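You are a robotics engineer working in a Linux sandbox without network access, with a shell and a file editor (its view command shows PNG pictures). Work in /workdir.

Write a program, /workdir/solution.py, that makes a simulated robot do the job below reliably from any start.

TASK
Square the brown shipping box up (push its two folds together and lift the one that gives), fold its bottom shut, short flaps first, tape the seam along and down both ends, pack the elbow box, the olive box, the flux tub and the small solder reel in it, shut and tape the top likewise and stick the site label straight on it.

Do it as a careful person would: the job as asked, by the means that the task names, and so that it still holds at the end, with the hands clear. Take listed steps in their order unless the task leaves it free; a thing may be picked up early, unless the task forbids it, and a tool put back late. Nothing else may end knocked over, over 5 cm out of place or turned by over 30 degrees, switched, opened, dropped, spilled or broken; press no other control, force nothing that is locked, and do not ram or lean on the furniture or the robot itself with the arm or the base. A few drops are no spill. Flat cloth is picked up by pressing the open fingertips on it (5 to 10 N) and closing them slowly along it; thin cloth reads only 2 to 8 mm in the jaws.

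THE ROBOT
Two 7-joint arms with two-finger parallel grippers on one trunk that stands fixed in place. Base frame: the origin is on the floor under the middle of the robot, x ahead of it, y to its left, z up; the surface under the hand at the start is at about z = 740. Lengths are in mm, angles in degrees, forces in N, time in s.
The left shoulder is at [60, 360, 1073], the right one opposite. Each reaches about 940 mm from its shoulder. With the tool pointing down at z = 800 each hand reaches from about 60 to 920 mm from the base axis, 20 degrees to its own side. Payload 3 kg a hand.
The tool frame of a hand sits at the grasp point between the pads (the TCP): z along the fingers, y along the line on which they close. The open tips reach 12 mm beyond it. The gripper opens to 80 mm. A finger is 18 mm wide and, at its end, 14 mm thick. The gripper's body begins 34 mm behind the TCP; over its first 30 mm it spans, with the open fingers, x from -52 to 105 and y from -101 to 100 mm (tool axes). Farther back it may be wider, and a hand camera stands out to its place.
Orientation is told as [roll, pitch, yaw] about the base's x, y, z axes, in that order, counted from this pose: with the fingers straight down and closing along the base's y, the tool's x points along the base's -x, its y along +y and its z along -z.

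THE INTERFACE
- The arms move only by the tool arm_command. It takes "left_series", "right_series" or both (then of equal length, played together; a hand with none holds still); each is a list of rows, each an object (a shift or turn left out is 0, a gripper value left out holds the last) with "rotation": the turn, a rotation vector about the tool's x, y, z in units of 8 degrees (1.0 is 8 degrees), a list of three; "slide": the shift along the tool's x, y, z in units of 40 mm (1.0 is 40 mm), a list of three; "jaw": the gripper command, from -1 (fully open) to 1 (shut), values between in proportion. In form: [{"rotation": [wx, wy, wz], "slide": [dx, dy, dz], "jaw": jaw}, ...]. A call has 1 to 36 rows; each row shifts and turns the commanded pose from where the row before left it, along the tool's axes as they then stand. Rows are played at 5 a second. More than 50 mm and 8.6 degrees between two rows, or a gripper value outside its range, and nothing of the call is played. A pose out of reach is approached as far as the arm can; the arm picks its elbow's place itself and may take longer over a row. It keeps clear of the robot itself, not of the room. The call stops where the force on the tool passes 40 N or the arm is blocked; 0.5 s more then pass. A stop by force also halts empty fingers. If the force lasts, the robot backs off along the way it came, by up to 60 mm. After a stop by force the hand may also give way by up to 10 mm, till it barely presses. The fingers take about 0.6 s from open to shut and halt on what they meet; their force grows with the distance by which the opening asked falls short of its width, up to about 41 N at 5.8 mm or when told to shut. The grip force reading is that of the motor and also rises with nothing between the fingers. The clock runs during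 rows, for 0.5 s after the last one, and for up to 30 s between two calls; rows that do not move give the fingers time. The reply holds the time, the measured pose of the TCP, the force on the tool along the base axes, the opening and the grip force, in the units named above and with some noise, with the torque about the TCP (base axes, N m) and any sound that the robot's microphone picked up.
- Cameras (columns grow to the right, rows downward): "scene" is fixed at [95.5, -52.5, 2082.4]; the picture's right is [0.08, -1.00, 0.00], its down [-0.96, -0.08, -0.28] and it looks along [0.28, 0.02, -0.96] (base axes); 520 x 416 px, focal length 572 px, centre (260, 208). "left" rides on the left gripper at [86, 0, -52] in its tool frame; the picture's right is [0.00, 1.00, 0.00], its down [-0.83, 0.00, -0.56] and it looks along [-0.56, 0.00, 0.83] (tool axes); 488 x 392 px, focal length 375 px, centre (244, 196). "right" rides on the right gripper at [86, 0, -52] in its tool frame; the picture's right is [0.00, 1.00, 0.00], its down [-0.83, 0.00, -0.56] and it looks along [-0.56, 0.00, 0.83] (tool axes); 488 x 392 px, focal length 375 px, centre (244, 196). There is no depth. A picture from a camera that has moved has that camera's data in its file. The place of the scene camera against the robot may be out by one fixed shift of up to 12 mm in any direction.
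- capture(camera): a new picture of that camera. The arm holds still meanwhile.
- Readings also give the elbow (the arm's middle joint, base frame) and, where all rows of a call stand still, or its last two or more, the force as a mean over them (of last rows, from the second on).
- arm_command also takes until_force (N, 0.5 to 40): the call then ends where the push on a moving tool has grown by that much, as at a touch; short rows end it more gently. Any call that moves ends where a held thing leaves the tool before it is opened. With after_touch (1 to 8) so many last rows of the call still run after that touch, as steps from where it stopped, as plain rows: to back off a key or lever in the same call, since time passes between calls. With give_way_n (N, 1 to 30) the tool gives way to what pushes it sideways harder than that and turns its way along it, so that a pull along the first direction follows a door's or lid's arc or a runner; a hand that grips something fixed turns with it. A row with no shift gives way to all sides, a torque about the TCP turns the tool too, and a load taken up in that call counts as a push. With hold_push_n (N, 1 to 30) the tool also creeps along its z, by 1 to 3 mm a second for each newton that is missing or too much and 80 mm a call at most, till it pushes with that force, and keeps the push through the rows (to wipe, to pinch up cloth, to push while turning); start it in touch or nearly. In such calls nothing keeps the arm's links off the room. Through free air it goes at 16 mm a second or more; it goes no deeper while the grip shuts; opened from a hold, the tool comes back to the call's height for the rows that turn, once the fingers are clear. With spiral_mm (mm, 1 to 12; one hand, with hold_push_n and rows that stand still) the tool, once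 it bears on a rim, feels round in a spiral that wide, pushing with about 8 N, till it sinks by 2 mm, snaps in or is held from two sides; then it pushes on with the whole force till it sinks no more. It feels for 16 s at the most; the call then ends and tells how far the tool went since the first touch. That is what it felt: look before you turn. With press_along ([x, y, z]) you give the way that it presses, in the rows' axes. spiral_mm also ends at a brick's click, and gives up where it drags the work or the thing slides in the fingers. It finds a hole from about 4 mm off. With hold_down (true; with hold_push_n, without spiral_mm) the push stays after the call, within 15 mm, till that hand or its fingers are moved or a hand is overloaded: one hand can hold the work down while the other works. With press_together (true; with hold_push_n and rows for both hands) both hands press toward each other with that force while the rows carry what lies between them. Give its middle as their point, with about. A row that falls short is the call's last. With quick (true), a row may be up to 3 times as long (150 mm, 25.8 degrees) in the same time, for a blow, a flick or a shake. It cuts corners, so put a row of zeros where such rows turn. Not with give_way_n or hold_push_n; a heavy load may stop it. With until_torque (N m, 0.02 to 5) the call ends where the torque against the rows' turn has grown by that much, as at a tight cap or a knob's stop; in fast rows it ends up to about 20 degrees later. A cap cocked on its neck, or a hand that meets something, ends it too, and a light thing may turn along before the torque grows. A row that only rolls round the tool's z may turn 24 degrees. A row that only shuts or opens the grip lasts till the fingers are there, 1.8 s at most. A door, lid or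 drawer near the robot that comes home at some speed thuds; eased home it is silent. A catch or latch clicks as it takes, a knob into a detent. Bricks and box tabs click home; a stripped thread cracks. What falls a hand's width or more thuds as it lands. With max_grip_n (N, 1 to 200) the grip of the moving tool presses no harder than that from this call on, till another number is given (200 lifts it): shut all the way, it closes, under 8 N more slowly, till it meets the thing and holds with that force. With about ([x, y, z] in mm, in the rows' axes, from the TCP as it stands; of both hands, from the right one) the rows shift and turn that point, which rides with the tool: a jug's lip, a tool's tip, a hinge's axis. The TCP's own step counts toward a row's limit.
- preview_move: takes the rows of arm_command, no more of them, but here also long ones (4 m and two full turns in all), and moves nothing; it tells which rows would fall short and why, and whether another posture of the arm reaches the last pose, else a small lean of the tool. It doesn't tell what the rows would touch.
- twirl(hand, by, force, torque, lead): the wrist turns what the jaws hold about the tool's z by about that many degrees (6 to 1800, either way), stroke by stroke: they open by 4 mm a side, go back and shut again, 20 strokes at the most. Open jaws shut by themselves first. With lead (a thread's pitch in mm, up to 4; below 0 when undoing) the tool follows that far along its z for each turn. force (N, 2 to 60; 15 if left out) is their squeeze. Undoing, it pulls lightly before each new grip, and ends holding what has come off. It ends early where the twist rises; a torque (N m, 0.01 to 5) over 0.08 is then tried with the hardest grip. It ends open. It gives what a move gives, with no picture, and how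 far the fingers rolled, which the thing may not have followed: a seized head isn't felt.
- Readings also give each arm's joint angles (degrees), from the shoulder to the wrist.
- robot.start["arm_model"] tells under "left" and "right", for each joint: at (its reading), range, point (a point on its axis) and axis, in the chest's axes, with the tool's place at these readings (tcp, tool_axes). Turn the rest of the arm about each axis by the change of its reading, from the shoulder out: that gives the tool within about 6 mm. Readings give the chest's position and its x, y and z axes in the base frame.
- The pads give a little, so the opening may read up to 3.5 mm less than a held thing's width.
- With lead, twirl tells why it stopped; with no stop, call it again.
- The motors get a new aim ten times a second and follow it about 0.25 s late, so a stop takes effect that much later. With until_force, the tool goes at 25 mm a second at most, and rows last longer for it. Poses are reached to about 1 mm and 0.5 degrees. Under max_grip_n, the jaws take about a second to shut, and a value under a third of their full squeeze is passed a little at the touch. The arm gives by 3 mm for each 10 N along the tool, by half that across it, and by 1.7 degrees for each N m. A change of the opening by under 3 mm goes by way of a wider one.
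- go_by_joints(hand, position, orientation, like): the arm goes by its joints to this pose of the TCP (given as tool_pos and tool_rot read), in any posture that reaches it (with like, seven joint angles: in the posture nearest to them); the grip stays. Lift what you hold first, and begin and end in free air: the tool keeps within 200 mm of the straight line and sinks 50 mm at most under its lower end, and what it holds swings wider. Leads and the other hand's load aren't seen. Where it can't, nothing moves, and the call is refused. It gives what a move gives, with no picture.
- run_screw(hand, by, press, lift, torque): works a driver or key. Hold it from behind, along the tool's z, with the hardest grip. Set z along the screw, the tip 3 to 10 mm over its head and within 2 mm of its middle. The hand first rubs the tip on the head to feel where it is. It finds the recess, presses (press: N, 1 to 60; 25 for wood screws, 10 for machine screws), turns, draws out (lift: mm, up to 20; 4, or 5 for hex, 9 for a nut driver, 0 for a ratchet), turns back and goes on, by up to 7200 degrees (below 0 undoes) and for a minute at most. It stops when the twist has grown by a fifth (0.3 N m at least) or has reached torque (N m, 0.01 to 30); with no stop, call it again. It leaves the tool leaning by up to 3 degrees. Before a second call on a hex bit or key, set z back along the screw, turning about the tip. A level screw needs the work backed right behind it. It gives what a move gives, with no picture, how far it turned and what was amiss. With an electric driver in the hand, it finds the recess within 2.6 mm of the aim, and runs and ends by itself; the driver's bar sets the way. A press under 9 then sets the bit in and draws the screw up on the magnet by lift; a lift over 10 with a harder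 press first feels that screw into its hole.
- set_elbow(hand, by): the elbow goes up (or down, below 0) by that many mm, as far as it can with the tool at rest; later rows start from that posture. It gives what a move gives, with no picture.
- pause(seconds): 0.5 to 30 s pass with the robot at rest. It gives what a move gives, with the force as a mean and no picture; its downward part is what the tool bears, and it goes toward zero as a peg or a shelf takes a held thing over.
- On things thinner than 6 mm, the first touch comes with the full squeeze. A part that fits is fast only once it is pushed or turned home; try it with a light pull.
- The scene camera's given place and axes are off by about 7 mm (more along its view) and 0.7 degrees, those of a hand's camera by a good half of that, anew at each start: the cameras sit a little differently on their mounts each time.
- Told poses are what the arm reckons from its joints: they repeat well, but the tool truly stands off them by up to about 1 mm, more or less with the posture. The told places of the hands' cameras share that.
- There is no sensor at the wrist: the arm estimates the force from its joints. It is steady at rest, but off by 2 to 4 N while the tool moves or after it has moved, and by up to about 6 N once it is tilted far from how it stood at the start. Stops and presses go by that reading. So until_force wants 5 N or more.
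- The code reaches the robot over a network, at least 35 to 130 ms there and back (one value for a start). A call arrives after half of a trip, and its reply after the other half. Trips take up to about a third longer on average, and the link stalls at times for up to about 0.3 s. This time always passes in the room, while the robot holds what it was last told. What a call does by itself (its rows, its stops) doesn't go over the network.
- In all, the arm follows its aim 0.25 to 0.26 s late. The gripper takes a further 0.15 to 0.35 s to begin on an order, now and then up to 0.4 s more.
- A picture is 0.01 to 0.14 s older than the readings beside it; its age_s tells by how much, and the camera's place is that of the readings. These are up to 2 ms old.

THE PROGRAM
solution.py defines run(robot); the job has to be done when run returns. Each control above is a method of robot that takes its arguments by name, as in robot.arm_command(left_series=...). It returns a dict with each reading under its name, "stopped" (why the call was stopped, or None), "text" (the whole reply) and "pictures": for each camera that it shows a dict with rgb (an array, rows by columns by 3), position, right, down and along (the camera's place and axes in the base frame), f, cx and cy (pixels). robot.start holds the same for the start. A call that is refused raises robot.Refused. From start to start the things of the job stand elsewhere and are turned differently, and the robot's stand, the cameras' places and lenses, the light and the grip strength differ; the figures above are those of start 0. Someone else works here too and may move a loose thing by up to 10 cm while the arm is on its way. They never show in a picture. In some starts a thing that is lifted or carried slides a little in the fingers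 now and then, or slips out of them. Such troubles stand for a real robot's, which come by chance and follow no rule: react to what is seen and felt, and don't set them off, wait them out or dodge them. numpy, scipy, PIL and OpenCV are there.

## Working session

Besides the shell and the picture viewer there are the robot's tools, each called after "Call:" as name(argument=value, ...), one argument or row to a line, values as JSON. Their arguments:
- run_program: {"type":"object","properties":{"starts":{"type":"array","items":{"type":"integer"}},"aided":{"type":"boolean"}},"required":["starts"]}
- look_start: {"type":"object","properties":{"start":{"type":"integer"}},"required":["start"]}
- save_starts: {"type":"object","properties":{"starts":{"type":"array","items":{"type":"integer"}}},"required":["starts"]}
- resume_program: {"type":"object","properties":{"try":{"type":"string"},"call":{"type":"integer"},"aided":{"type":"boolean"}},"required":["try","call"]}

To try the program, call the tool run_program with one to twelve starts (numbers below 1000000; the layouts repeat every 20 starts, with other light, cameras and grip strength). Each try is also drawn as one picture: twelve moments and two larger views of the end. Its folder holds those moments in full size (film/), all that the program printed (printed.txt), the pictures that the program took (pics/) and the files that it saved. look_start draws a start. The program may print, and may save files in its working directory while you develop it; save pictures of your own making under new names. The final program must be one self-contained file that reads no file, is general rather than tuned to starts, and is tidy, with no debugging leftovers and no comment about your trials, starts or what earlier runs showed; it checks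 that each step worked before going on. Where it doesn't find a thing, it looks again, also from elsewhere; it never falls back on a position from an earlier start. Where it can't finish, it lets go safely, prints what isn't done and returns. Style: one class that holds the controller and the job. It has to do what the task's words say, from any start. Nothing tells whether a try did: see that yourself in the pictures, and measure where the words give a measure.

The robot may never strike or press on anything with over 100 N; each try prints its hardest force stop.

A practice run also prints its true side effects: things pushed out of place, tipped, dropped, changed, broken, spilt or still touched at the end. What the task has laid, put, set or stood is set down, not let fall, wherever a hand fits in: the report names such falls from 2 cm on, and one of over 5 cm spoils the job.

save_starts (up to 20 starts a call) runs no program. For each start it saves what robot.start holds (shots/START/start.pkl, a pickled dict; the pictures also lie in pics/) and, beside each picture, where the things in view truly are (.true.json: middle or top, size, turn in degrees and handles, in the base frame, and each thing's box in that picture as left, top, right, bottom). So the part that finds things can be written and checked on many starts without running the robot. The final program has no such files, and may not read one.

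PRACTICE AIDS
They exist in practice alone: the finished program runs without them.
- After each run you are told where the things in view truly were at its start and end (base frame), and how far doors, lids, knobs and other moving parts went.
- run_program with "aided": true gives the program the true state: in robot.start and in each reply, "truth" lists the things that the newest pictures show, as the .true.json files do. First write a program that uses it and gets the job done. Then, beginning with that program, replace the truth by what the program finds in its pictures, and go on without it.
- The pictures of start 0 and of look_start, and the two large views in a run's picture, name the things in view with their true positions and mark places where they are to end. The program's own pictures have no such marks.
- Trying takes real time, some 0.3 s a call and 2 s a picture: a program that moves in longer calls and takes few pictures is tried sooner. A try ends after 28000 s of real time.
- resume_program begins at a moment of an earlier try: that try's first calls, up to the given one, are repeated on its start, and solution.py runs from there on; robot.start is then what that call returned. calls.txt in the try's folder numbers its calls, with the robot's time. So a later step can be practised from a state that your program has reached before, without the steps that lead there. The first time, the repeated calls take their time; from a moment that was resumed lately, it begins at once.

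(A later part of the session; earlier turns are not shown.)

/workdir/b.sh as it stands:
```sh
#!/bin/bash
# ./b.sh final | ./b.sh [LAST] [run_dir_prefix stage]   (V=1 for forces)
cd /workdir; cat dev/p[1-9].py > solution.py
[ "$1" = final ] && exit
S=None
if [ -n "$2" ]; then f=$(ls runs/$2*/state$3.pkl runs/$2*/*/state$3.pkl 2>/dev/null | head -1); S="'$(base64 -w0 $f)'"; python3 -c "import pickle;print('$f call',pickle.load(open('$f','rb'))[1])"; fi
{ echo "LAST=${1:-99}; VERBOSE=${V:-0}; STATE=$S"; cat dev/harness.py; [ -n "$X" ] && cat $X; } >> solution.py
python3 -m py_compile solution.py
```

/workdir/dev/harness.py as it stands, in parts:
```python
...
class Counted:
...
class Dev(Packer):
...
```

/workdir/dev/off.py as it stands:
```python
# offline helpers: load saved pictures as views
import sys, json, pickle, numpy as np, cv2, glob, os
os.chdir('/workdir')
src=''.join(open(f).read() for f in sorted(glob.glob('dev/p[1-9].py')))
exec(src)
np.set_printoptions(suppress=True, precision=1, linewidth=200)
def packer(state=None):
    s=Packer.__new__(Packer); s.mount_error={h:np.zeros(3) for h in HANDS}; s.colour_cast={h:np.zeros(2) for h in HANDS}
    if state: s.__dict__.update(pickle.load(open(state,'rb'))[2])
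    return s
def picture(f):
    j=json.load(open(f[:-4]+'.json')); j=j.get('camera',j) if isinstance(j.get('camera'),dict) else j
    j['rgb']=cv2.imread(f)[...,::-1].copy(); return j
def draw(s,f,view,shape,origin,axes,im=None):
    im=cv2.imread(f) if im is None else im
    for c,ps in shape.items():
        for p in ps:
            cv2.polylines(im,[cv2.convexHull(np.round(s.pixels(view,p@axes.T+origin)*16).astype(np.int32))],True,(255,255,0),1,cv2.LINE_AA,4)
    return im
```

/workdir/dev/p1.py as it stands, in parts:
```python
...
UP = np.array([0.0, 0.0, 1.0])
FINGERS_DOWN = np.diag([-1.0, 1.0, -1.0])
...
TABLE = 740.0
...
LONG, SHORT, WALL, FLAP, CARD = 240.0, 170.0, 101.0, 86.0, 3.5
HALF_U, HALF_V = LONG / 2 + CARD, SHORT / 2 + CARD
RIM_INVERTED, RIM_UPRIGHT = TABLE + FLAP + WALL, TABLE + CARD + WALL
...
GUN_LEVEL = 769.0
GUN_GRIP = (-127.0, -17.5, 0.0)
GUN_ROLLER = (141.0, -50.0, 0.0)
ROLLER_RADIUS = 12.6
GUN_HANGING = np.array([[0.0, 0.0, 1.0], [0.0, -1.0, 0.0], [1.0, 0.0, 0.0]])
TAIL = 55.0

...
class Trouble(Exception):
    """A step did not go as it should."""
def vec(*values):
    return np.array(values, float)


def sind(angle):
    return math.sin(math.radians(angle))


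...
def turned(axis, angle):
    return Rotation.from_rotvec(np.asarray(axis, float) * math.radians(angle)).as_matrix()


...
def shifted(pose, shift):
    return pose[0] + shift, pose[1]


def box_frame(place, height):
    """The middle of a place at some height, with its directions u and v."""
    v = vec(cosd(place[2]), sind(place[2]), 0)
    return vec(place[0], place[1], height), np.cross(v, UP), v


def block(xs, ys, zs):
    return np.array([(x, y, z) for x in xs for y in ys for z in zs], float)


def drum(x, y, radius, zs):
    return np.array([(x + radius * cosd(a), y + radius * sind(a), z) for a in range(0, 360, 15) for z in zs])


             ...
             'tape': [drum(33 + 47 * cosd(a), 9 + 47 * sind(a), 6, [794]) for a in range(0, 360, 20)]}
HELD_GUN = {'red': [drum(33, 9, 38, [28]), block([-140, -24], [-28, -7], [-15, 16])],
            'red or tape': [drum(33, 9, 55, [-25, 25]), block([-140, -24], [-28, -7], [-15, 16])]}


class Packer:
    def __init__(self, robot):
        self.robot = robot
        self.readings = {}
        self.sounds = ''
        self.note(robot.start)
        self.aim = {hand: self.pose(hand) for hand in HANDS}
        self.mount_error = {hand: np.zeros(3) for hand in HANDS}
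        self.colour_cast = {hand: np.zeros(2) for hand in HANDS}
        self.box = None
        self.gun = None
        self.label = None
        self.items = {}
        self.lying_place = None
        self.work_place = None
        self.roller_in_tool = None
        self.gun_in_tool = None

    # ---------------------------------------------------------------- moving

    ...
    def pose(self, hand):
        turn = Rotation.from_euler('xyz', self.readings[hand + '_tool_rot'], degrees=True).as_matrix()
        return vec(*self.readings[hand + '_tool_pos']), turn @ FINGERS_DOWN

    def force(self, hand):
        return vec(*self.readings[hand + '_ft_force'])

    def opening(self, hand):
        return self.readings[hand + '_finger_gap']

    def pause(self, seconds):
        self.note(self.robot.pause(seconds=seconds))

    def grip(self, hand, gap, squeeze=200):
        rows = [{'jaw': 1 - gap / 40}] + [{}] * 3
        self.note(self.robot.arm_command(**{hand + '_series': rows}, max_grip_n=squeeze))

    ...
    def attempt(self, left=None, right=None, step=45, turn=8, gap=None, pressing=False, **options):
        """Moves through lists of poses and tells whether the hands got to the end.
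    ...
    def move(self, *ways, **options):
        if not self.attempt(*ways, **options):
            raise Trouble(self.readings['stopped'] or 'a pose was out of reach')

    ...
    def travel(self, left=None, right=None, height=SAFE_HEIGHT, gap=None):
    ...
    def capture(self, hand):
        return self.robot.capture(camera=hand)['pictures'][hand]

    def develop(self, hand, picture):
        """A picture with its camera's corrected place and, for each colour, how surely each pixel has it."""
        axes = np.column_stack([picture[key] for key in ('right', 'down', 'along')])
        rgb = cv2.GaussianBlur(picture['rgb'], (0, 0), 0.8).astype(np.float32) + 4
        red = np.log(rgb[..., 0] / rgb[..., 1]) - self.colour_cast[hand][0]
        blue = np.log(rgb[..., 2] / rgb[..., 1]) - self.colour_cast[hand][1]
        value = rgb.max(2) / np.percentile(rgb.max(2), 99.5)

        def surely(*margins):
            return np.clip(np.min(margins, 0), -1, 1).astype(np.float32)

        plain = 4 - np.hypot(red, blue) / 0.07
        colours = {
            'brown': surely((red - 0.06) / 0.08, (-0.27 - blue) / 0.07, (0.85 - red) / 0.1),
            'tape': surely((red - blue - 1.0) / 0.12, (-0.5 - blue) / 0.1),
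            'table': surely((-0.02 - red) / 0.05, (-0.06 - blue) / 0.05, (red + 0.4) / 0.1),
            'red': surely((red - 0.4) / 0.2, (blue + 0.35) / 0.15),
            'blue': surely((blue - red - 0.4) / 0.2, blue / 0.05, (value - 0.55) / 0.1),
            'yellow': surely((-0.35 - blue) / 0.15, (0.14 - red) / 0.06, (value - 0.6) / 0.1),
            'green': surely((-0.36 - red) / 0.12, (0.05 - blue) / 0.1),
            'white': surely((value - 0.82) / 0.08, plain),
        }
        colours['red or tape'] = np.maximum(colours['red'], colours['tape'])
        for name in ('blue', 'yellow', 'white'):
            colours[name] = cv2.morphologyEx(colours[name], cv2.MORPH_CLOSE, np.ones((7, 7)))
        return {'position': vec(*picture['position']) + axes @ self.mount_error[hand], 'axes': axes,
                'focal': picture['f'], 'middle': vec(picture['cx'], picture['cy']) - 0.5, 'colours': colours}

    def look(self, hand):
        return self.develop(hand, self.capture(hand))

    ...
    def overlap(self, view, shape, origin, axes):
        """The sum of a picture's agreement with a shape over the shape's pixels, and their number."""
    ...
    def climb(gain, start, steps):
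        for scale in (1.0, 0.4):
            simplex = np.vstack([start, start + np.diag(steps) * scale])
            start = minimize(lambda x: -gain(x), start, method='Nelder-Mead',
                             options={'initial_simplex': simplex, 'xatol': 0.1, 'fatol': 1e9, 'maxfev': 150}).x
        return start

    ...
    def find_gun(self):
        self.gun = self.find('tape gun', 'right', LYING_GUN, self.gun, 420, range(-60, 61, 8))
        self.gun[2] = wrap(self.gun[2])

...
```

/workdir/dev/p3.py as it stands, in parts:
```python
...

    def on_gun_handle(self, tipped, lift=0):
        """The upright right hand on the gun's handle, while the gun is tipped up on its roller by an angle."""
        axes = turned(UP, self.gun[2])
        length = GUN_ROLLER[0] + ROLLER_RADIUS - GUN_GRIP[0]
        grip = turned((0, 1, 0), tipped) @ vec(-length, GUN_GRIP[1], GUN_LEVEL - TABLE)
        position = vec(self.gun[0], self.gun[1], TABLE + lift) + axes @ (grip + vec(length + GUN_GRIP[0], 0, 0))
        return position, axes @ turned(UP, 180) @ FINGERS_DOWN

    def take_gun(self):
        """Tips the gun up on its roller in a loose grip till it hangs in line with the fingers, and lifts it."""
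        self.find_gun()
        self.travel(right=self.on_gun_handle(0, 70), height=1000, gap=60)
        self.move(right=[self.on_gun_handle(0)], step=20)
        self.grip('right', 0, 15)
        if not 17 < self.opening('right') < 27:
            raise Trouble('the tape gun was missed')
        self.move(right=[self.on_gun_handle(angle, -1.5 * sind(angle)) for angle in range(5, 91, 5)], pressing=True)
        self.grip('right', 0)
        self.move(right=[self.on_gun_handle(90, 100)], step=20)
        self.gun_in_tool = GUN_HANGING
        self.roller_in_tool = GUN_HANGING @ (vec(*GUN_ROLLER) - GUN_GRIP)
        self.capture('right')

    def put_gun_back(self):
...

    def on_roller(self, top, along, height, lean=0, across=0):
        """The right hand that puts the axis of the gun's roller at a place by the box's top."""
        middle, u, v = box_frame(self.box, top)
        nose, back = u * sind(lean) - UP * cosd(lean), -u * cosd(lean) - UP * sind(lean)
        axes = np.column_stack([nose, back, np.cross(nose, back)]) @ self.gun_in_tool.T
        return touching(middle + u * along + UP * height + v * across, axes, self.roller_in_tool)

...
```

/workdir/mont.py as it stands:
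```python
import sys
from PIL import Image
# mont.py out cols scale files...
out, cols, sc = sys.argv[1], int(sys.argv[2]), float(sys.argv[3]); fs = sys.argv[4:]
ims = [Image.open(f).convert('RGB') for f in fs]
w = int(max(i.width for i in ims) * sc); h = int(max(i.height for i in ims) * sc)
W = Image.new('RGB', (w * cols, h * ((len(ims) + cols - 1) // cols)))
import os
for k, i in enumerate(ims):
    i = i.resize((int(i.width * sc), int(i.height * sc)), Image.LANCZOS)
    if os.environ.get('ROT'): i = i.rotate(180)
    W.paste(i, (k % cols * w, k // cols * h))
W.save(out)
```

View /workdir/v/m.png

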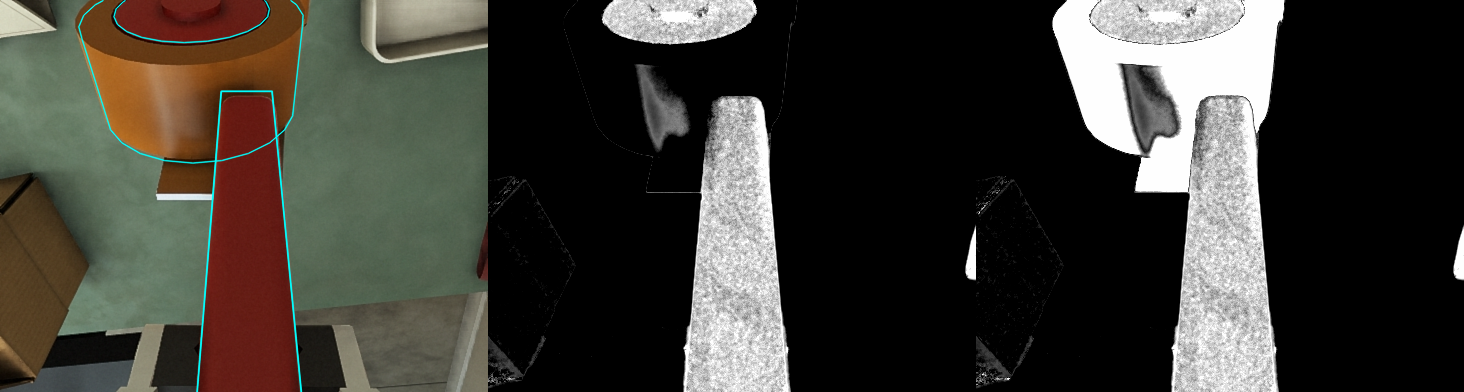

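```bash
cd /workdir; python3 - <<'EOF'
p=open('dev/p1.py').read()
p=p.replace("""HELD_GUN = {'red': [drum(33, 9, 38, [28]), block([-140, -24], [-28, -7], [-15, 16])],
            'red or tape': [drum(33, 9, 55, [-25, 25]), block([-140, -24], [-28, -7], [-15, 16])]}
""","""HELD_GUN = {'red': [drum(33, 9, 38, [28]), block([-140, -28], [-28, -7], [-15, 16])]}
""")
p=p.replace("""        colours['red or tape'] = np.maximum(colours['red'], colours['tape'])
""","")
open('dev/p1.py','w').write(p)
p=open('dev/p3.py').read()
p=p.replace("""        self.move(right=[self.on_gun_handle(angle, -1.5 * sind(angle)) for angle in range(5, 91, 5)], pressing=True)
        self.grip('right', 0)
        self.move(right=[self.on_gun_handle(90, 100)], step=20)
        self.gun_in_tool = GUN_HANGING
        self.roller_in_tool = GUN_HANGING @ (vec(*GUN_ROLLER) - GUN_GRIP)
        self.capture('right')
""","""        self.move(right=[self.on_gun_handle(angle, -4 * sind(angle)) for angle in range(5, 91, 5)], pressing=True)
        self.grip('right', 0)
        print(self.pose('right')[0][2] - TABLE, self.force('right'), self.gun_in_fingers())
        self.move(right=[self.on_gun_handle(90, 100)], step=20)
        self.gun_in_tool = GUN_HANGING
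        self.roller_in_tool = GUN_HANGING @ (vec(*GUN_ROLLER) - GUN_GRIP)
        print(self.gun_in_fingers())

    def gun_in_fingers(self):
        \"\"\"How far the gun has swung towards the camera and slid out of the fingers, as the camera sees it.\"\"\"
        view = self.look('right')
        position, axes = self.pose('right')

        def agreement(swing, slide, twist):
            hanging = axes @ turned((0, 1, 0), swing) @ turned((1, 0, 0), twist) @ GUN_HANGING
            return self.overlap(view, HELD_GUN, position + hanging @ (vec(slide, 0, 0) - GUN_GRIP), hanging)

        best = self.climb(lambda x: agreement(*x)[0], np.zeros(3), (5, 5, 2))
        total, count = agreement(*best)
        return best, total / count
""")
open('dev/p3.py','w').write(p)
EOF
V=1 ./b.sh 6 039 4
```

```text
runs/039_start0/state4.pkl call 47
```

Call:
resume_program(
  try="039_start0",
  call=47,
  aided=true,
)

```text
start 0: the program ran to its end; ended at 210 s after 24 calls; force stops 0; side effects: none; picture: runs/041_start0/film.png
truly, at the start (base frame, mm): elbow box middle [354.0, 299.0, 764.0], turned 6.0 degrees; brown shipping box inside top [384.0, -153.0, 828.0], turned -73.0 degrees; olive box middle [461.0, 220.0, 760.0], turned 6.0 degrees; flux tub middle [454.0, 310.0, 764.0], turned 6.0 degrees; small solder reel middle [359.0, 209.0, 759.0], turned 6.0 degrees; site label middle [590.0, 61.0, 815.0], turned -108.0 degrees; brown shipping box front top flap middle [517.0, -112.0, 742.0], turned to 0.0 degrees (shut 90.0, open 0.0); brown shipping box left top flap middle [503.0, -80.0, 749.0], turned to 0.0 degrees (shut 90.0, open 0.0); brown shipping box back top flap middle [567.0, -275.0, 752.0], turned to 0.0 degrees (shut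 90.0, open 0.0); brown shipping box left wall middle [417.0, -106.0, 749.0], turned to 2.0 degrees (shut 90.0, open 0.0); label feeder middle [615.0, 53.0, 777.0], turned -108.0 degrees; brown shipping box back wall middle [477.0, -302.0, 752.0], turned to 178.0 degrees (shut 90.0, open 0.0); order tray middle [404.0, 259.0, 746.0], turned 6.0 degrees; shipping box leaflet middle [854.0, -196.0, 873.0], turned -93.0 degrees; brown shipping box left bottom flap middle [331.0, -133.0, 749.0], turned to 0.0 degrees (shut 90.0, open 0.0); brown shipping box front bottom flap middle [337.0, -167.0, 742.0], turned to 0.0 degrees (shut 90.0, open 0.0)
truly, at the end (base frame, mm): brown shipping box middle [282.0, -231.0, 876.0], turned -113.0 degrees; elbow box middle [354.0, 299.0, 764.0], turned 6.0 degrees; brown shipping box inside top [362.0, -264.0, 921.0], turned -113.0 degrees; olive box middle [461.0, 220.0, 760.0], turned 6.0 degrees; flux tub middle [454.0, 310.0, 764.0], turned 6.0 degrees; small solder reel middle [359.0, 209.0, 759.0], turned 6.0 degrees; site label middle [590.0, 61.0, 815.0], turned -108.0 degrees; brown shipping box left wall middle [409.0, -155.0, 876.0], turned to 87.7 degrees (shut 90.0, open 0.0); brown shipping box left bottom flap middle [390.0, -194.0, 923.0], turned to 90.2 degrees (shut 90.0, open 0.0); brown shipping box left top flap middle [409.0, -155.0, 787.0], turned to 0.0 degrees (shut 90.0, open 0.0); brown shipping box back bottom flap middle [408.0, -291.0, 953.0], turned to 53.0 degrees (shut 90.0, open 0.0); brown shipping box back wall middle [440.0, -304.0, 876.0], turned to 92.3 degrees (shut 90.0, open 0.0); brown shipping box front bottom flap middle [310.0, -242.0, 958.0], turned to 43.5 degrees (shut 90.0, open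 0.0); label feeder middle [615.0, 53.0, 777.0], turned -108.0 degrees; brown shipping box back top flap middle [440.0, -305.0, 783.0], turned to -0.9 degrees (shut 90.0, open 0.0); red tape gun middle [622.0, -243.0, 767.0], turned -93.0 degrees
truly, parts that move: brown shipping box front top flap turns from 90 (shut) to 0 (open) degrees: 0 at the start, 0 to 2.2 on the way, 1 at the end; brown shipping box left top flap turns from 90 (shut) to 0 (open) degrees: 0 at the start, 0 to 0 on the way, 0 at the end; brown shipping box back top flap turns from 90 (shut) to 0 (open) degrees: 0 at the start, -0.9 to 0.4 on the way, -0.9 at the end; brown shipping box left wall turns from 90 (shut) to 0 (open) degrees: 2 at the start, 2 to 130.9 on the way, 87.7 at the end; brown shipping box back wall turns from 90 (shut) to 0 (open) degrees: 178 at the start, 49.1 to 178 on the way, 92.3 at the end; brown shipping box left bottom flap turns from 90 (shut) to 0 (open) degrees: 0 at the start, 0 to 149 on the way, 90.2 at the end; brown shipping box front bottom flap turns from 90 (shut) to 0 (open) degrees: 0 at the start, 0 to 90.3 on the way, 43.5 at the end; brown shipping box back bottom flap turns from 90 (shut) to 0 (open) degrees: 0 at the start, 0 to 90.3 on the way, 53 at the end
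== 4 take the tape gun (call 47)
[49] found tape gun [ 526.6 -548.4   -9.3] true None None 
[53 take_gun:633] F [ 0.1  0.4 -0.7] [ 0.7  0.4 -4. ] 0.0 22.0
276.1 [ 0.4  0.4 -3.6] (array([11.1,  3.5,  0.5]), 0.588554432395084)
(array([10. ,  9.6,  1. ]), 0.5438076825675189)
== 5 tape (call 57)
[65 roll:684] F [ 0.1 -0.7 11.8] [ 1.   1.8 -2.8] 79.7 22.0
[66 roll:684] F [ 0.3  0.8 12. ] [ 0.8 -0.1 -5.3] 79.7 22.0
[68 roll:684] F [-0.9 -1.   0.7] [ 0.2  0.4 -4.2] 79.9 22.0
[71 roll:684] heard: thud
[71 roll:684] STOP stopped in row 17 (right hand): the held thing left the tool; the commanded pose is now the measured one [488.2 -88.  939.9] [ 511.5 -465.8 1124.6]
[71 roll:684] F [ 0.3  0.1 -1.5] [ 0.1  0.7 -2.8] 79.9 0.0
TROUBLE stopped in row 17 (right hand): the held thing left the tool; the commanded pose is now the measured one ['<lambda>:716', 'run_tape:702', 'roll:684']
```

```bash
cd /workdir; ls runs/041_start0/pics runs/041_start0/film | tr '\n' ' '; python3 mont.py v/m.png 3 1.0 runs/040_start0/pics/084_right.png $(ls runs/041_start0/pics/*right.png | tail -2); sed -n '48,72p' runs/041_start0/calls.txt | tr '\n' ';'
```

```text
runs/041_start0/film: 00_7s.png 01_29s.png 02_48s.png 03_62s.png 04_74s.png 05_88s.png 06_108s.png 07_130s.png 08_152s.png 09_174s.png 10_194s.png 11_210s.png  runs/041_start0/pics: 066_right.json 066_right.png 068_right.json 068_right.png 076_right.json 076_right.png 078_right.json 078_right.png 48 143.9 s arm_command;49 144.0 s capture;50 152.3 s arm_command;51 153.7 s arm_command;52 157.9 s arm_command;53 162.8 s arm_command;54 164.9 s arm_command;55 165.0 s capture;56 166.8 s arm_command;57 166.9 s capture;58 173.8 s arm_command;59 177.0 s arm_command;60 180.4 s arm_command;61 181.9 s arm_command;62 184.3 s arm_command;63 186.3 s arm_command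;64 187.4 s pause;65 189.2 s arm_command;66 191.9 s arm_command;67 194.1 s arm_command;68 200.2 s arm_command;69 204.3 s arm_command;70 205.7 s arm_command;71 209.9 s arm_command;
```

View /workdir/v/m.png

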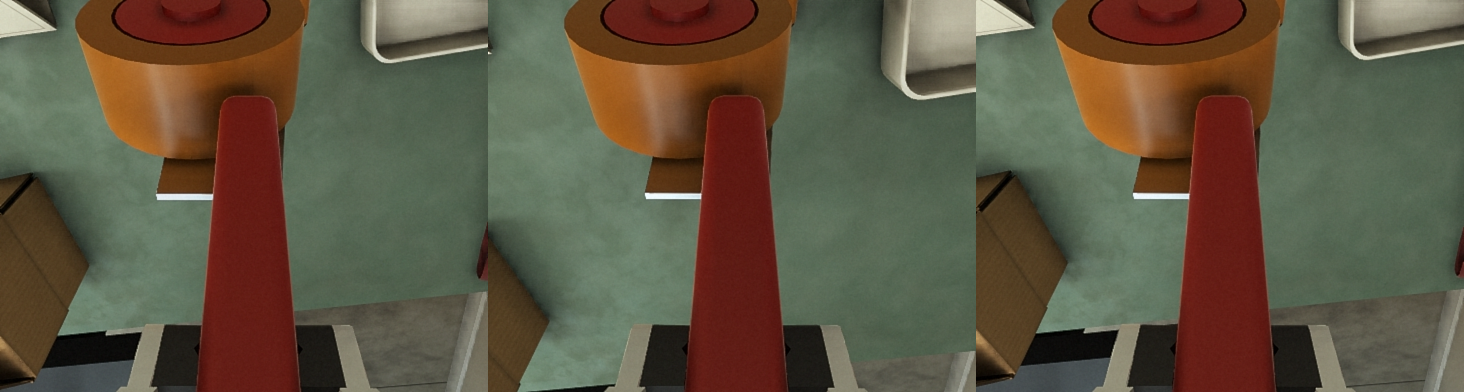

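```bash
cd /workdir; cat > dev/x.py <<'EOF'
def run(robot):
    s = Dev(Counted(robot)); s.__dict__.update({k: v for k, v in pickle.loads(base64.b64decode(STATE))[2].items() if k != 'aim'})
    top = RIM_INVERTED + CARD
    for a, g in ((70, -31), (80, -37), (90, -43), (98, -48), (105, -52)):
        s.move(right=[s.on_roller(top, a, 4, g)], step=10, turn=4); s.capture('right')
        print(g, s.readings['t'], s.opening('right'), s.readings['right_finger_force'], s.force('right'), s.readings['right_wrist_torque'], s.readings['right_joint angles'])
    for i in range(3):
        s.pause(5); s.capture('right'); print(s.readings['t'], s.opening('right'))
EOF
X=dev/x.py V=0 ./b.sh 9 041 5
```

```text
runs/041_start0/state5.pkl call 57
```

Call:
resume_program(
  try="041_start0",
  call=70,
)

```text
start 0: the program ran to its end; ended at 229 s after 16 calls; force stops 0; side effects: order gun is still touched; picture: runs/042_start0/film.png
truly, at the start (base frame, mm): elbow box middle [354.0, 299.0, 764.0], turned 6.0 degrees; brown shipping box inside top [384.0, -153.0, 828.0], turned -73.0 degrees; olive box middle [461.0, 220.0, 760.0], turned 6.0 degrees; flux tub middle [454.0, 310.0, 764.0], turned 6.0 degrees; small solder reel middle [359.0, 209.0, 759.0], turned 6.0 degrees; site label middle [590.0, 61.0, 815.0], turned -108.0 degrees; brown shipping box front top flap middle [517.0, -112.0, 742.0], turned to 0.0 degrees (shut 90.0, open 0.0); brown shipping box left top flap middle [503.0, -80.0, 749.0], turned to 0.0 degrees (shut 90.0, open 0.0); brown shipping box back top flap middle [567.0, -275.0, 752.0], turned to 0.0 degrees (shut 90.0, open 0.0); brown shipping box left wall middle [417.0, -106.0, 749.0], turned to 2.0 degrees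 (shut 90.0, open 0.0); label feeder middle [615.0, 53.0, 777.0], turned -108.0 degrees; brown shipping box back wall middle [477.0, -302.0, 752.0], turned to 178.0 degrees (shut 90.0, open 0.0); order tray middle [404.0, 259.0, 746.0], turned 6.0 degrees; shipping box leaflet middle [854.0, -196.0, 873.0], turned -93.0 degrees; brown shipping box left bottom flap middle [331.0, -133.0, 749.0], turned to 0.0 degrees (shut 90.0, open 0.0); brown shipping box front bottom flap middle [337.0, -167.0, 742.0], turned to 0.0 degrees (shut 90.0, open 0.0)
truly, at the end (base frame, mm): brown shipping box middle [309.0, -240.0, 876.0], turned -120.0 degrees; elbow box middle [354.0, 299.0, 764.0], turned 6.0 degrees; brown shipping box inside top [384.0, -284.0, 921.0], turned -120.0 degrees; olive box middle [461.0, 220.0, 760.0], turned 6.0 degrees; flux tub middle [454.0, 310.0, 764.0], turned 6.0 degrees; small solder reel middle [359.0, 209.0, 759.0], turned 6.0 degrees; site label middle [590.0, 61.0, 815.0], turned -108.0 degrees; brown shipping box left wall middle [444.0, -181.0, 876.0], turned to 87.7 degrees (shut 90.0, open 0.0); brown shipping box left bottom flap middle [420.0, -218.0, 923.0], turned to 90.3 degrees (shut 90.0, open 0.0); red tape gun middle [529.0, -358.0, 1062.0], turned 78.0 degrees; brown shipping box front bottom flap middle [334.0, -255.0, 959.0], turned to 42.4 degrees (shut 90.0, open 0.0); brown shipping box back bottom flap middle [426.0, -316.0, 953.0], turned to 53.0 degrees (shut 90.0, open 0.0); label feeder middle [615.0, 53.0, 777.0], turned -108.0 degrees; brown shipping box back wall middle [455.0, -333.0, 876.0], turned to 92.3 degrees (shut 90.0, open 0.0); brown shipping box front top flap middle [309.0, -240.0, 783.0], turned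 to 1.0 degrees (shut 90.0, open 0.0); brown shipping box right bottom flap middle [344.0, -355.0, 923.0], turned to 90.7 degrees (shut 90.0, open 0.0)
truly, parts that move: brown shipping box front top flap turns from 90 (shut) to 0 (open) degrees: 0 at the start, 0 to 2.6 on the way, 1 at the end; brown shipping box left top flap turns from 90 (shut) to 0 (open) degrees: 0 at the start, 0 to 0 on the way, 0 at the end; brown shipping box back top flap turns from 90 (shut) to 0 (open) degrees: 0 at the start, -0.7 to 0.1 on the way, -0.6 at the end; brown shipping box left wall turns from 90 (shut) to 0 (open) degrees: 2 at the start, 2 to 89.2 on the way, 87.7 at the end; brown shipping box back wall turns from 90 (shut) to 0 (open) degrees: 178 at the start, 90.8 to 178 on the way, 92.3 at the end; brown shipping box left bottom flap turns from 90 (shut) to 0 (open) degrees: 0 at the start, 0 to 90.4 on the way, 90.3 at the end; brown shipping box front bottom flap turns from 90 (shut) to 0 (open) degrees: 0 at the start, 0 to 90.3 on the way, 42.4 at the end; brown shipping box back bottom flap turns from 90 (shut) to 0 (open) degrees: 52.7 at the start, 52.7 to 90.3 on the way, 53 at the end
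-31 206.6 22.0 40.8 [-0.5 -0.2 -5.4] [-0.41, -0.04, -0.11] [75.8, -59.8, -61.7, 124.5, -21.5, 79.6, -155.9]
-37 208.1 22.0 40.6 [ 0.4  1.3 -5.1] [-0.55, 0.16, -0.14] [74.3, -64.2, -65.3, 123.9, -20.5, 80.2, -160.1]
-43 209.6 22.0 40.7 [ 0.1  0.5 -5.9] [-0.41, 0.18, -0.05] [73.4, -68.1, -69.3, 122.4, -19.4, 81.6, -163.9]
-48 211.1 22.0 40.6 [ 0.6  1.2 -6.7] [-0.35, 0.09, -0.09] [72.5, -71.5, -72.5, 121.4, -18.8, 82.1, -167.0]
-52 212.3 22.0 41.1 [ 0.6  1.5 -6.7] [-0.39, -0.07, -0.13] [72.6, -74.0, -75.3, 119.4, -17.8, 83.7, -169.2]
218.0 22.0
223.7 22.0
229.4 22.0
```

```bash
cd /workdir; python3 - <<'EOF'
exec(open('/workdir/dev/off.py').read())
s=packer('runs/041_start0/state5.pkl')
for f in ['runs/040_start0/pics/084_right.png']+sorted(glob.glob('runs/041_start0/pics/*right.png'))[-2:]+sorted(glob.glob('runs/042_start0/pics/*right.png')):
    v=s.develop('right',picture(f)); m=(v['colours']['red']>0).astype(np.uint8); m=cv2.morphologyEx(m,cv2.MORPH_CLOSE,np.ones((3,3)))
    n,l,st,c=cv2.connectedComponentsWithStats(m); print(f[5:8],f[-13:-10],[st[i].tolist() for i in range(1,n) if st[i,4]>1500])
EOF
```

```text
040 084 [[114, 0, 155, 44, 5644], [195, 96, 108, 296, 23067]]
041 076 [[114, 0, 154, 44, 5641], [196, 96, 105, 296, 22798]]
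041 078 [[115, 0, 154, 44, 5639], [196, 96, 106, 296, 22841]]
042 099 [[116, 0, 151, 48, 6057], [195, 99, 107, 293, 22804]]
042 101 [[117, 0, 150, 48, 6043], [194, 99, 107, 293, 22837]]
042 103 [[117, 0, 151, 48, 6061], [194, 99, 108, 293, 22843]]
042 105 [[117, 0, 151, 48, 6046], [194, 99, 108, 293, 22846]]
042 107 [[117, 0, 151, 48, 6075], [194, 99, 108, 293, 22918]]
042 110 [[118, 0, 150, 48, 6062], [194, 99, 107, 293, 22916]]
042 112 [[118, 0, 151, 48, 6059], [194, 99, 108, 293, 22936]]
042 114 [[118, 0, 152, 48, 6046], [194, 98, 107, 294, 22929]]
```

```bash
cd /workdir; python3 - <<'EOF'
p=open('dev/p1.py').read()
p=p.replace("""HELD_GUN = {'red': [drum(33, 9, 38, [28]), block([-140, -28], [-28, -7], [-15, 16])]}
""","")
p=p.replace("""GUN_ROLLER = (141.0, -50.0, 0.0)
""","""GUN_CORE = (33.0, 9.0, 27.0)
GUN_ROLLER = (141.0, -50.0, 0.0)
""")
p=p.replace("""        self.gun_in_tool = None
""","""        self.gun_in_tool = None
        self.core_size = None
""")
open('dev/p1.py','w').write(p)
p=open('dev/p3.py').read()
old=p[p.index("    def on_gun_handle"):p.index("    def on_roller")]
new='''    def on_gun_handle(self, tipped, lift=0, reach=GUN_ROLLER[0] - GUN_GRIP[0]):
        """The upright right hand on the gun's handle, while the gun is tipped up on its roller by an angle."""
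        axes = turned(UP, self.gun[2])
        nose = vec(GUN_ROLLER[0] + ROLLER_RADIUS, GUN_GRIP[1], 0)
        grip = nose + turned((0, 1, 0), tipped) @ vec(-reach - ROLLER_RADIUS, 0, GUN_LEVEL - TABLE)
        return vec(self.gun[0], self.gun[1], TABLE + lift) + axes @ grip, axes @ turned(UP, 180) @ FINGERS_DOWN

    def take_gun(self):
        """Tips the gun up on its roller in a loose grip till it hangs in line with the fingers, and lifts it."""
        self.find_gun()
        self.travel(right=self.on_gun_handle(0, 70), height=1000, gap=60)
        self.move(right=[self.on_gun_handle(0)], step=20)
        self.grip('right', 0, 15)
        if not 17 < self.opening('right') < 27:
            raise Trouble('the tape gun was missed')
        self.move(right=[self.on_gun_handle(angle, -3 * sind(angle)) for angle in range(6, 79, 6)], pressing=True)
        self.move(right=[self.on_gun_handle(angle, -3) for angle in [78] * 7 + list(range(79, 93))],
                  pressing=True, hold_push_n=7)
        self.grip('right', 0)
        self.sight_gun(self.pose('right')[0][2] - TABLE - ROLLER_RADIUS)
        print(self.pose('right')[0][2] - TABLE, self.force('right'), self.roller_in_tool)
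        self.move(right=[shifted(self.pose('right'), UP * 100)], step=20)
        self.sight_gun()
        print(self.roller_in_tool)

    def sight_gun(self, reach=None):
        """Measures by the red core of its roll how the gun sits in the fingers.

        The first time, its reach from the fingers to the roller's axis has to be given.
        """
        view = self.look('right')
        position, axes = self.pose('right')
        mask = cv2.morphologyEx((view['colours']['red'] > 0).astype(np.uint8), cv2.MORPH_CLOSE, np.ones((3, 3)))
        for outline in cv2.findContours(mask, cv2.RETR_EXTERNAL, cv2.CHAIN_APPROX_NONE)[0]:
            left, top, width, height = cv2.boundingRect(outline)
            if 120 < width < 190 and 25 < height < 110 and 60 < left < 190 and top > 0:
                break
        else:
            raise Trouble('the tape gun sits askew in the fingers')
        middle, size, _ = cv2.fitEllipse(outline)
        eye = (view['position'] - position) @ axes
        ray = view['axes'] @ np.append(middle - view['middle'], view['focal']) @ axes / max(size)
        core_to_roller = vec(*GUN_ROLLER) - GUN_CORE
        if reach is not None:
            self.core_size = (reach - core_to_roller[0] - eye[2]) / ray[2]
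        core = eye + ray * self.core_size
        print('core', core, self.core_size, size)
        core[1] = GUN_GRIP[1] - GUN_CORE[1]
        self.gun_in_tool = turned((0, 1, 0), math.degrees(math.atan2(core[0] - GUN_CORE[2], core[2]))) @ GUN_HANGING
        self.roller_in_tool = core + self.gun_in_tool @ core_to_roller

    def put_gun_back(self):
        """Stands the gun on its roller where it came from and lays it down in a loose grip."""
        reach = math.hypot(*self.roller_in_tool[::2])
        standing = 90 - math.degrees(math.asin(self.roller_in_tool[0] / reach))
        self.travel(right=self.on_gun_handle(standing, 30, reach), height=1150)
        self.move(right=[self.on_gun_handle(standing, -2.5, reach)], step=6)
        self.grip('right', 0, 12)
        self.move(right=[self.on_gun_handle(angle, -2.5 * sind(angle), reach) for angle in np.linspace(standing, 0, 19)],
                  pressing=True)
        self.grip('right', 60)
        self.move(right=[self.on_gun_handle(0, 70, reach)], step=25)

'''
p=p.replace(old,new)
open('dev/p3.py','w').write(p)
EOF
V=1 ./b.sh 7 039 4
```

```text
runs/039_start0/state4.pkl call 47
```

Call:
resume_program(
  try="039_start0",
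  call=47,
  aided=true,
)

```text
start 0: the program ran to its end; ended at 168 s after 9 calls; force stops 0; side effects: order gun is still touched; picture: runs/043_start0/film.png
truly, at the start (base frame, mm): elbow box middle [354.0, 299.0, 764.0], turned 6.0 degrees; brown shipping box inside top [384.0, -153.0, 828.0], turned -73.0 degrees; olive box middle [461.0, 220.0, 760.0], turned 6.0 degrees; flux tub middle [454.0, 310.0, 764.0], turned 6.0 degrees; small solder reel middle [359.0, 209.0, 759.0], turned 6.0 degrees; site label middle [590.0, 61.0, 815.0], turned -108.0 degrees; brown shipping box front top flap middle [517.0, -112.0, 742.0], turned to 0.0 degrees (shut 90.0, open 0.0); brown shipping box left top flap middle [503.0, -80.0, 749.0], turned to 0.0 degrees (shut 90.0, open 0.0); brown shipping box back top flap middle [567.0, -275.0, 752.0], turned to 0.0 degrees (shut 90.0, open 0.0); brown shipping box left wall middle [417.0, -106.0, 749.0], turned to 2.0 degrees (shut 90.0, open 0.0); label feeder middle [615.0, 53.0, 777.0], turned -108.0 degrees; brown shipping box back wall middle [477.0, -302.0, 752.0], turned to 178.0 degrees (shut 90.0, open 0.0); order tray middle [404.0, 259.0, 746.0], turned 6.0 degrees; shipping box leaflet middle [854.0, -196.0, 873.0], turned -93.0 degrees; brown shipping box left bottom flap middle [331.0, -133.0, 749.0], turned to 0.0 degrees (shut 90.0, open 0.0); brown shipping box front bottom flap middle [337.0, -167.0, 742.0], turned to 0.0 degrees (shut 90.0, open 0.0)
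truly, at the end (base frame, mm): brown shipping box middle [405.0, -178.0, 876.0], turned -86.0 degrees; elbow box middle [354.0, 299.0, 764.0], turned 6.0 degrees; olive box middle [461.0, 220.0, 760.0], turned 6.0 degrees; flux tub middle [454.0, 310.0, 764.0], turned 6.0 degrees; small solder reel middle [359.0, 209.0, 759.0], turned 6.0 degrees; site label middle [590.0, 61.0, 815.0], turned -108.0 degrees; red tape gun middle [744.0, -590.0, 891.0], turned -15.0 degrees; brown shipping box right wall middle [501.0, -297.0, 876.0], turned to 87.7 degrees (shut 90.0, open 0.0); order tray middle [404.0, 259.0, 746.0], turned 6.0 degrees; brown shipping box right bottom flap middle [499.0, -254.0, 923.0], turned to 90.8 degrees (shut 90.0, open 0.0); brown shipping box right top flap middle [500.0, -297.0, 787.0], turned to -0.0 degrees (shut 90.0, open 0.0); brown shipping box left wall middle [484.0, -54.0, 876.0], turned to 87.7 degrees (shut 90.0, open 0.0)
truly, parts that move: brown shipping box front top flap turns from 90 (shut) to 0 (open) degrees: 0 at the start, 0 to 0.5 on the way, 0.5 at the end; brown shipping box left top flap turns from 90 (shut) to 0 (open) degrees: 0 at the start, 0 to 0 on the way, 0 at the end; brown shipping box back top flap turns from 90 (shut) to 0 (open) degrees: 0 at the start, 0 to 0.1 on the way, 0.1 at the end; brown shipping box left wall turns from 90 (shut) to 0 (open) degrees: 2 at the start, 2 to 87.7 on the way, 87.7 at the end; brown shipping box back wall turns from 90 (shut) to 0 (open) degrees: 178 at the start, 92.3 to 178 on the way, 92.3 at the end; brown shipping box left bottom flap turns from 90 (shut) to 0 (open) degrees: 0 at the start, 0 to 90.4 on the way, 90.4 at the end; brown shipping box front bottom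 flap turns from 90 (shut) to 0 (open) degrees: 0 at the start, 0 to 52.5 on the way, 52.5 at the end; brown shipping box back bottom flap turns from 90 (shut) to 0 (open) degrees: 52.7 at the start, 52.7 to 52.7 on the way, 52.7 at the end
== 4 take the tape gun (call 47)
[49] found tape gun [ 528.9 -549.2   -9.1] true None None 
[53 take_gun:633] F [ 0.   0.6 -0.8] [ 0.8 -0.1 -4.2] 0.0 22.0
[54 take_gun:634] F [ 0.   1.1 -0.8] [-0.6  1.   3.4] 0.0 22.1
TROUBLE the tape gun sits askew in the fingers ['take_gun:637']
```

```bash
cd /workdir; ls runs/043_start0/pics; python3 mont.py v/m.png 2 1.0 $(ls runs/043_start0/pics/*right.png | tail -2); cat $(ls runs/043_start0/pics/*right.json | tail -1)
```

```text
067_right.json
067_right.png
069_right.json
069_right.png
078_right.json
078_right.png
{"position": [800.4, -612.5, 1064.2], "right": [-0.1633, -0.9866, 0.0053], "down": [-0.8175, 0.1383, 0.5591], "along": [-0.5523, 0.087, -0.8291], "f": 375.2, "cx": 244.0, "cy": 196.0, "age_s": 0.101}
```

View /workdir/v/m.png

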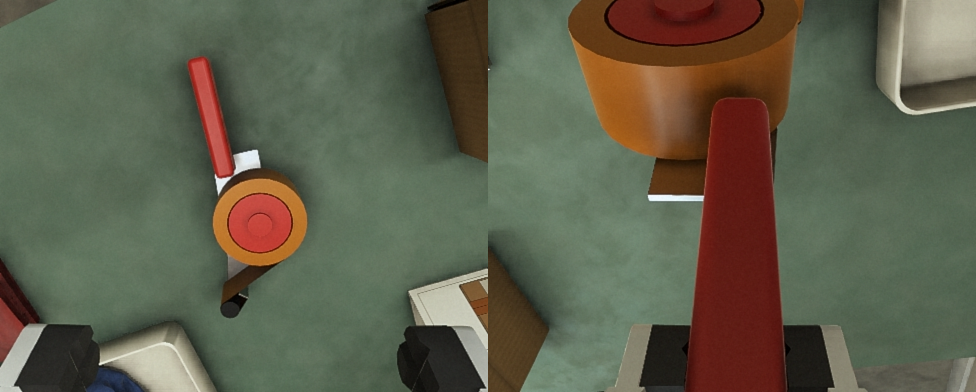

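```bash
cd /workdir; python3 - <<'EOF'
p=open('dev/p3.py').read()
old=p[p.index("    def on_gun_handle"):p.index("    def sight_gun")]
new='''    def on_gun_handle(self, tipped, lift=0, reach=GUN_ROLLER[0] - GUN_GRIP[0]):
        """The right hand on the handle of the gun, which is tipped up on its roller by an angle.

        The hand starts upright and leans to meet the gun, with which it is in line from GUN_IN_LINE on.
        """
        axes = turned(UP, self.gun[2])
        nose = vec(GUN_ROLLER[0] + ROLLER_RADIUS, GUN_GRIP[1], 0)
        grip = nose + turned((0, 1, 0), tipped) @ vec(-reach - ROLLER_RADIUS, 0, GUN_LEVEL - TABLE)
        lean = np.interp(tipped, (0, GUN_IN_LINE, 90), (0, 90 - GUN_IN_LINE, 0))
        return (vec(self.gun[0], self.gun[1], TABLE + lift) + axes @ grip,
                axes @ turned((0, 1, 0), -lean) @ turned(UP, 180) @ FINGERS_DOWN)

    def take_gun(self):
        """Tips the gun up in a loose grip till it is in line with the fingers, grips it hard and measures it."""
        self.find_gun()
        self.travel(right=self.on_gun_handle(0, 70), height=1000, gap=60)
        self.move(right=[self.on_gun_handle(0)], step=20)
        self.grip('right', 0, 15)
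        if not 17 < self.opening('right') < 27:
            raise Trouble('the tape gun was missed')
        self.move(right=[self.on_gun_handle(angle) for angle in np.linspace(0, GUN_IN_LINE, 15)], pressing=True)
        self.grip('right', 0)
        self.move(right=[self.on_gun_handle(GUN_IN_LINE, 15), self.on_gun_handle(90, 12)], step=25)
        if self.attempt(right=[self.on_gun_handle(90, -20)], step=2, until_force=6):
            raise Trouble('the tape gun did not touch the table')
        reach = self.pose('right')[0][2] - TABLE - ROLLER_RADIUS
        print(reach, self.force('right'))
        self.move(right=[self.on_gun_handle(90, 60)], step=20)
        self.sight_gun(reach)
        print(self.roller_in_tool)

'''
p=p.replace(old,new)
old=p[p.index("    def put_gun_back"):p.index("    def on_roller")]
new='''    def put_gun_back(self):
        """Stands the gun on its roller where it came from and lays it down in a loose grip."""
        reach = self.roller_in_tool[2]
        self.travel(right=self.on_gun_handle(GUN_IN_LINE, 25, reach), height=1100)
        self.attempt(right=[self.on_gun_handle(GUN_IN_LINE, -3, reach)], step=4, until_force=6)
        self.grip('right', 0, 15)
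        self.move(right=[self.on_gun_handle(angle, 0, reach) for angle in np.linspace(GUN_IN_LINE - 3, 0, 18)])
        self.grip('right', 60)
        self.move(right=[self.on_gun_handle(0, 70, reach)], step=25)

'''
p=p.replace(old,new)
open('dev/p3.py','w').write(p)
p=open('dev/p1.py').read()
p=p.replace("TAIL = 55.0","GUN_IN_LINE = 66.0\nTAIL = 55.0")
open('dev/p1.py','w').write(p)
EOF
V=1 ./b.sh 7 039 4
```

```text
runs/039_start0/state4.pkl call 47
```

Call:
resume_program(
  try="039_start0",
  call=47,
  aided=true,
)

```text
start 0: the program ran to its end; ended at 260 s after 48 calls; force stops 0; side effects: none; picture: runs/044_start0/film.png
truly, at the start (base frame, mm): elbow box middle [354.0, 299.0, 764.0], turned 6.0 degrees; brown shipping box inside top [384.0, -153.0, 828.0], turned -73.0 degrees; olive box middle [461.0, 220.0, 760.0], turned 6.0 degrees; flux tub middle [454.0, 310.0, 764.0], turned 6.0 degrees; small solder reel middle [359.0, 209.0, 759.0], turned 6.0 degrees; site label middle [590.0, 61.0, 815.0], turned -108.0 degrees; brown shipping box front top flap middle [517.0, -112.0, 742.0], turned to 0.0 degrees (shut 90.0, open 0.0); brown shipping box left top flap middle [503.0, -80.0, 749.0], turned to 0.0 degrees (shut 90.0, open 0.0); brown shipping box back top flap middle [567.0, -275.0, 752.0], turned to 0.0 degrees (shut 90.0, open 0.0); brown shipping box left wall middle [417.0, -106.0, 749.0], turned to 2.0 degrees (shut 90.0, open 0.0); label feeder middle [615.0, 53.0, 777.0], turned -108.0 degrees; brown shipping box back wall middle [477.0, -302.0, 752.0], turned to 178.0 degrees (shut 90.0, open 0.0); order tray middle [404.0, 259.0, 746.0], turned 6.0 degrees; shipping box leaflet middle [854.0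, -196.0, 873.0], turned -93.0 degrees; brown shipping box left bottom flap middle [331.0, -133.0, 749.0], turned to 0.0 degrees (shut 90.0, open 0.0); brown shipping box front bottom flap middle [337.0, -167.0, 742.0], turned to 0.0 degrees (shut 90.0, open 0.0)
truly, at the end (base frame, mm): brown shipping box middle [279.0, -269.0, 876.0], turned -134.0 degrees; elbow box middle [354.0, 299.0, 764.0], turned 6.0 degrees; brown shipping box inside top [341.0, -330.0, 921.0], turned -134.0 degrees; olive box middle [461.0, 220.0, 760.0], turned 6.0 degrees; flux tub middle [454.0, 310.0, 764.0], turned 6.0 degrees; site label middle [590.0, 61.0, 815.0], turned -108.0 degrees; brown shipping box left bottom flap middle [393.0, -275.0, 923.0], turned to 90.0 degrees (shut 90.0, open 0.0); brown shipping box left wall middle [424.0, -245.0, 876.0], turned to 87.7 degrees (shut 90.0, open 0.0); brown shipping box front bottom flap middle [301.0, -291.0, 957.0], turned to 47.0 degrees (shut 90.0, open 0.0); brown shipping box back bottom flap middle [374.0, -371.0, 953.0], turned to 52.9 degrees (shut 90.0, open 0.0); brown shipping box right bottom flap middle [285.0, -389.0, 923.0], turned to 90.5 degrees (shut 90.0, open 0.0); brown shipping box back wall middle [398.0, -395.0, 876.0], turned to 92.3 degrees (shut 90.0, open 0.0); brown shipping box right wall middle [253.0, -419.0, 876.0], turned to 87.7 degrees (shut 90.0, open 0.0); brown shipping box front top flap middle [279.0, -270.0, 783.0], turned to 1.1 degrees (shut 90.0, open 0.0); brown shipping box back top flap middle [399.0, -395.0, 783.0], turned to -0.7 degrees (shut 90.0, open 0.0); label feeder middle [615.0, 53.0, 777.0], turned -108.0 degrees
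truly, parts that move: brown shipping box front top flap turns from 90 (shut) to 0 (open) degrees: 0 at the start, 0 to 3.1 on the way, 1.1 at the end; brown shipping box left top flap turns from 90 (shut) to 0 (open) degrees: 0 at the start, 0 to 0 on the way, 0 at the end; brown shipping box back top flap turns from 90 (shut) to 0 (open) degrees: 0 at the start, -1.6 to 0.1 on the way, -0.7 at the end; brown shipping box left wall turns from 90 (shut) to 0 (open) degrees: 2 at the start, 2 to 87.8 on the way, 87.7 at the end; brown shipping box back wall turns from 90 (shut) to 0 (open) degrees: 178 at the start, 92.3 to 178 on the way, 92.3 at the end; brown shipping box left bottom flap turns from 90 (shut) to 0 (open) degrees: 0 at the start, 0 to 90.4 on the way, 90 at the end; brown shipping box front bottom flap turns from 90 (shut) to 0 (open) degrees: 0 at the start, 0 to 90.3 on the way, 47 at the end; brown shipping box back bottom flap turns from 90 (shut) to 0 (open) degrees: 52.7 at the start, 52.7 to 90.3 on the way, 52.9 at the end
== 4 take the tape gun (call 47)
[49] found tape gun [ 528.9 -549.2   -9.1] true None None 
[53 take_gun:639] F [-0.2  0.  -0.8] [ 0.2  0.  -4.2] 0.0 22.0
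[56 take_gun:642] STOP stopped in row 11 (right hand): the force on the tool changed by as much as was asked; the commanded pose now  [ 449.1  299.4 1149.9] [ 706.4 -595.8 1017.6]
265.0 [ 0.6  0.3 -3.5]
core [  7.3 -26.7 157. ] 71.81103233038397 (33.49542236328125, 125.55282592773438)
[-32.9  32.5 260.8]
== 5 tape (call 58)
[66 roll:707] F [ 1.4 -1.3  9.4] [ 0.   2.3 -5.2] 79.7 22.0
[67 roll:707] F [-0.1 -0.5  9.3] [ 0.8  4.2 -0.4] 79.7 22.0
[69 roll:707] F [-0.1 -0.1  0.9] [ 0.5  2.3 -5.6] 79.9 22.0
[72 roll:707] F [ 0.8  0.9 -1.1] [ 1.3  1.7 -6.3] 79.9 22.0
[73 roll:707] F [ 1.  -0.4 -1.7] [ 1.3 -0.1 -5.9] 79.9 22.0
[74 roll:707] F [ 0.7  1.4 -1.1] [-0.1 -1.2 -6.1] 79.9 22.0
[75 roll:707] F [-0.1 -0.5 -1.3] [-0.3  1.3 -5.3] 79.9 22.0
== 6 put back (call 79)
[81 put_gun_back:680] STOP stopped in row 8 (right hand): the force on the tool changed by as much as was asked; the commanded pose now l [ 449.3  299.1 1150.1] [ 594.2 -578.  1006.7]
== 7 turn it upright (call 85)
[91] found box [ 340.1 -328.   -45. ] true [341.0, -330.0, 921.0] -134.0 bbf=53 bw=92 fbf=47 ftf=1 lbf=90 lw=88 rbf=90 rw=88
[92 travel:248] right hand out of reach, approached as far as the arm can: row 11 (row 11: joint 2 at its end (1 is at the shoulder); short by 7.0 mm and 6.0 degrees)
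[92 travel:248] LIMIT right [-32.7 -98.8  -1.5 169.8  24.8  89.9  18. ]
[94 travel:254] right hand out of reach, approached as far as the arm can: row 2 (row 2: joint 2 at its end (1 is at the shoulder); short by 5.0 mm and 4.0 degrees)
[94 travel:254] LIMIT right [-48.8 -98.8   2.4 168.7  33.9  97.4   6.6]
TROUBLE the right hand found no way: it found no way there; nothing moved ['turn_upright:566', 'quarter_turn:547']
```

```bash
cd /workdir; ls runs/044_start0/pics runs/044_start0/film | tr '\n' ' ';  sed -n '56,80p' runs/044_start0/calls.txt | tr '\n' ';'; cat > dev/x.py <<'EOF'
def run(robot):
    s = Dev(Counted(robot)); s.__dict__.update({k: v for k, v in pickle.loads(base64.b64decode(STATE))[2].items() if k != 'aim'})
    top = RIM_INVERTED + CARD; wall = HALF_U + ROLLER_RADIUS
    def rep(tag):
        p, R = s.pose('right'); m, u, v = box_frame(s.box, top); q = p + R @ s.roller_in_tool - m
        s.capture('left'); T = dict(s.truth); s.capture('scene'); T.update(s.truth)
        print(tag, vec(q @ u, q[2], q @ v), s.force('left'), s.force('right'), s.opening('right'), [(k, T[k].get('centre', T[k].get('top')), T[k]['yaw']) for k in T if k in ('red tape gun', 'box inside', 'box')])
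    rep('start')
    for d in (0, 7, 13):
        s.move(right=[s.on_roller(top, -wall + d, -TAIL)], step=4, pressing=d > 0); rep(d)
    for h in (-30, -8):
        s.move(right=[s.on_roller(top, -wall + d, h)], step=8, pressing=True); rep(h)
EOF
X=dev/x.py V=0 ./b.sh 9 044 5
```

```text
runs/044_start0/film: 00_140s.png 01_152s.png 02_161s.png 03_176s.png 04_186s.png 05_196s.png 06_207s.png 07_220s.png 08_226s.png 09_239s.png 10_252s.png 11_260s.png  runs/044_start0/pics: 067_right.json 067_right.png 069_right.json 069_right.png 080_right.json 080_right.png 106_scene.json 106_scene.png 115_right.json 115_right.png 117_right.json 117_right.png 120_right.json 120_right.png 56 167.6 s arm_command;57 168.9 s arm_command;58 169.0 s capture;59 175.9 s arm_command;60 179.1 s arm_command;61 182.4 s arm_command;62 183.8 s arm_command;63 186.2 s arm_command;64 188.2 s arm_command;65 189.3 s pause;66 191.1 s arm_command;67 193.9 s arm_command;68 196.0 s arm_command;69 201.8 s arm_command;70 205.8 s arm_command;71 207.2 s arm_command;72 211.2 s arm_command;73 215.6 s arm_command;74 217.8 s arm_command;75 219.8 s arm_command;76 220.9 s arm_command;77 222.1 s arm_command;78 226.0 s arm_command;79 226.1 s capture;80 228.4 s arm_command;runs/044_start0/state5.pkl call 58
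```

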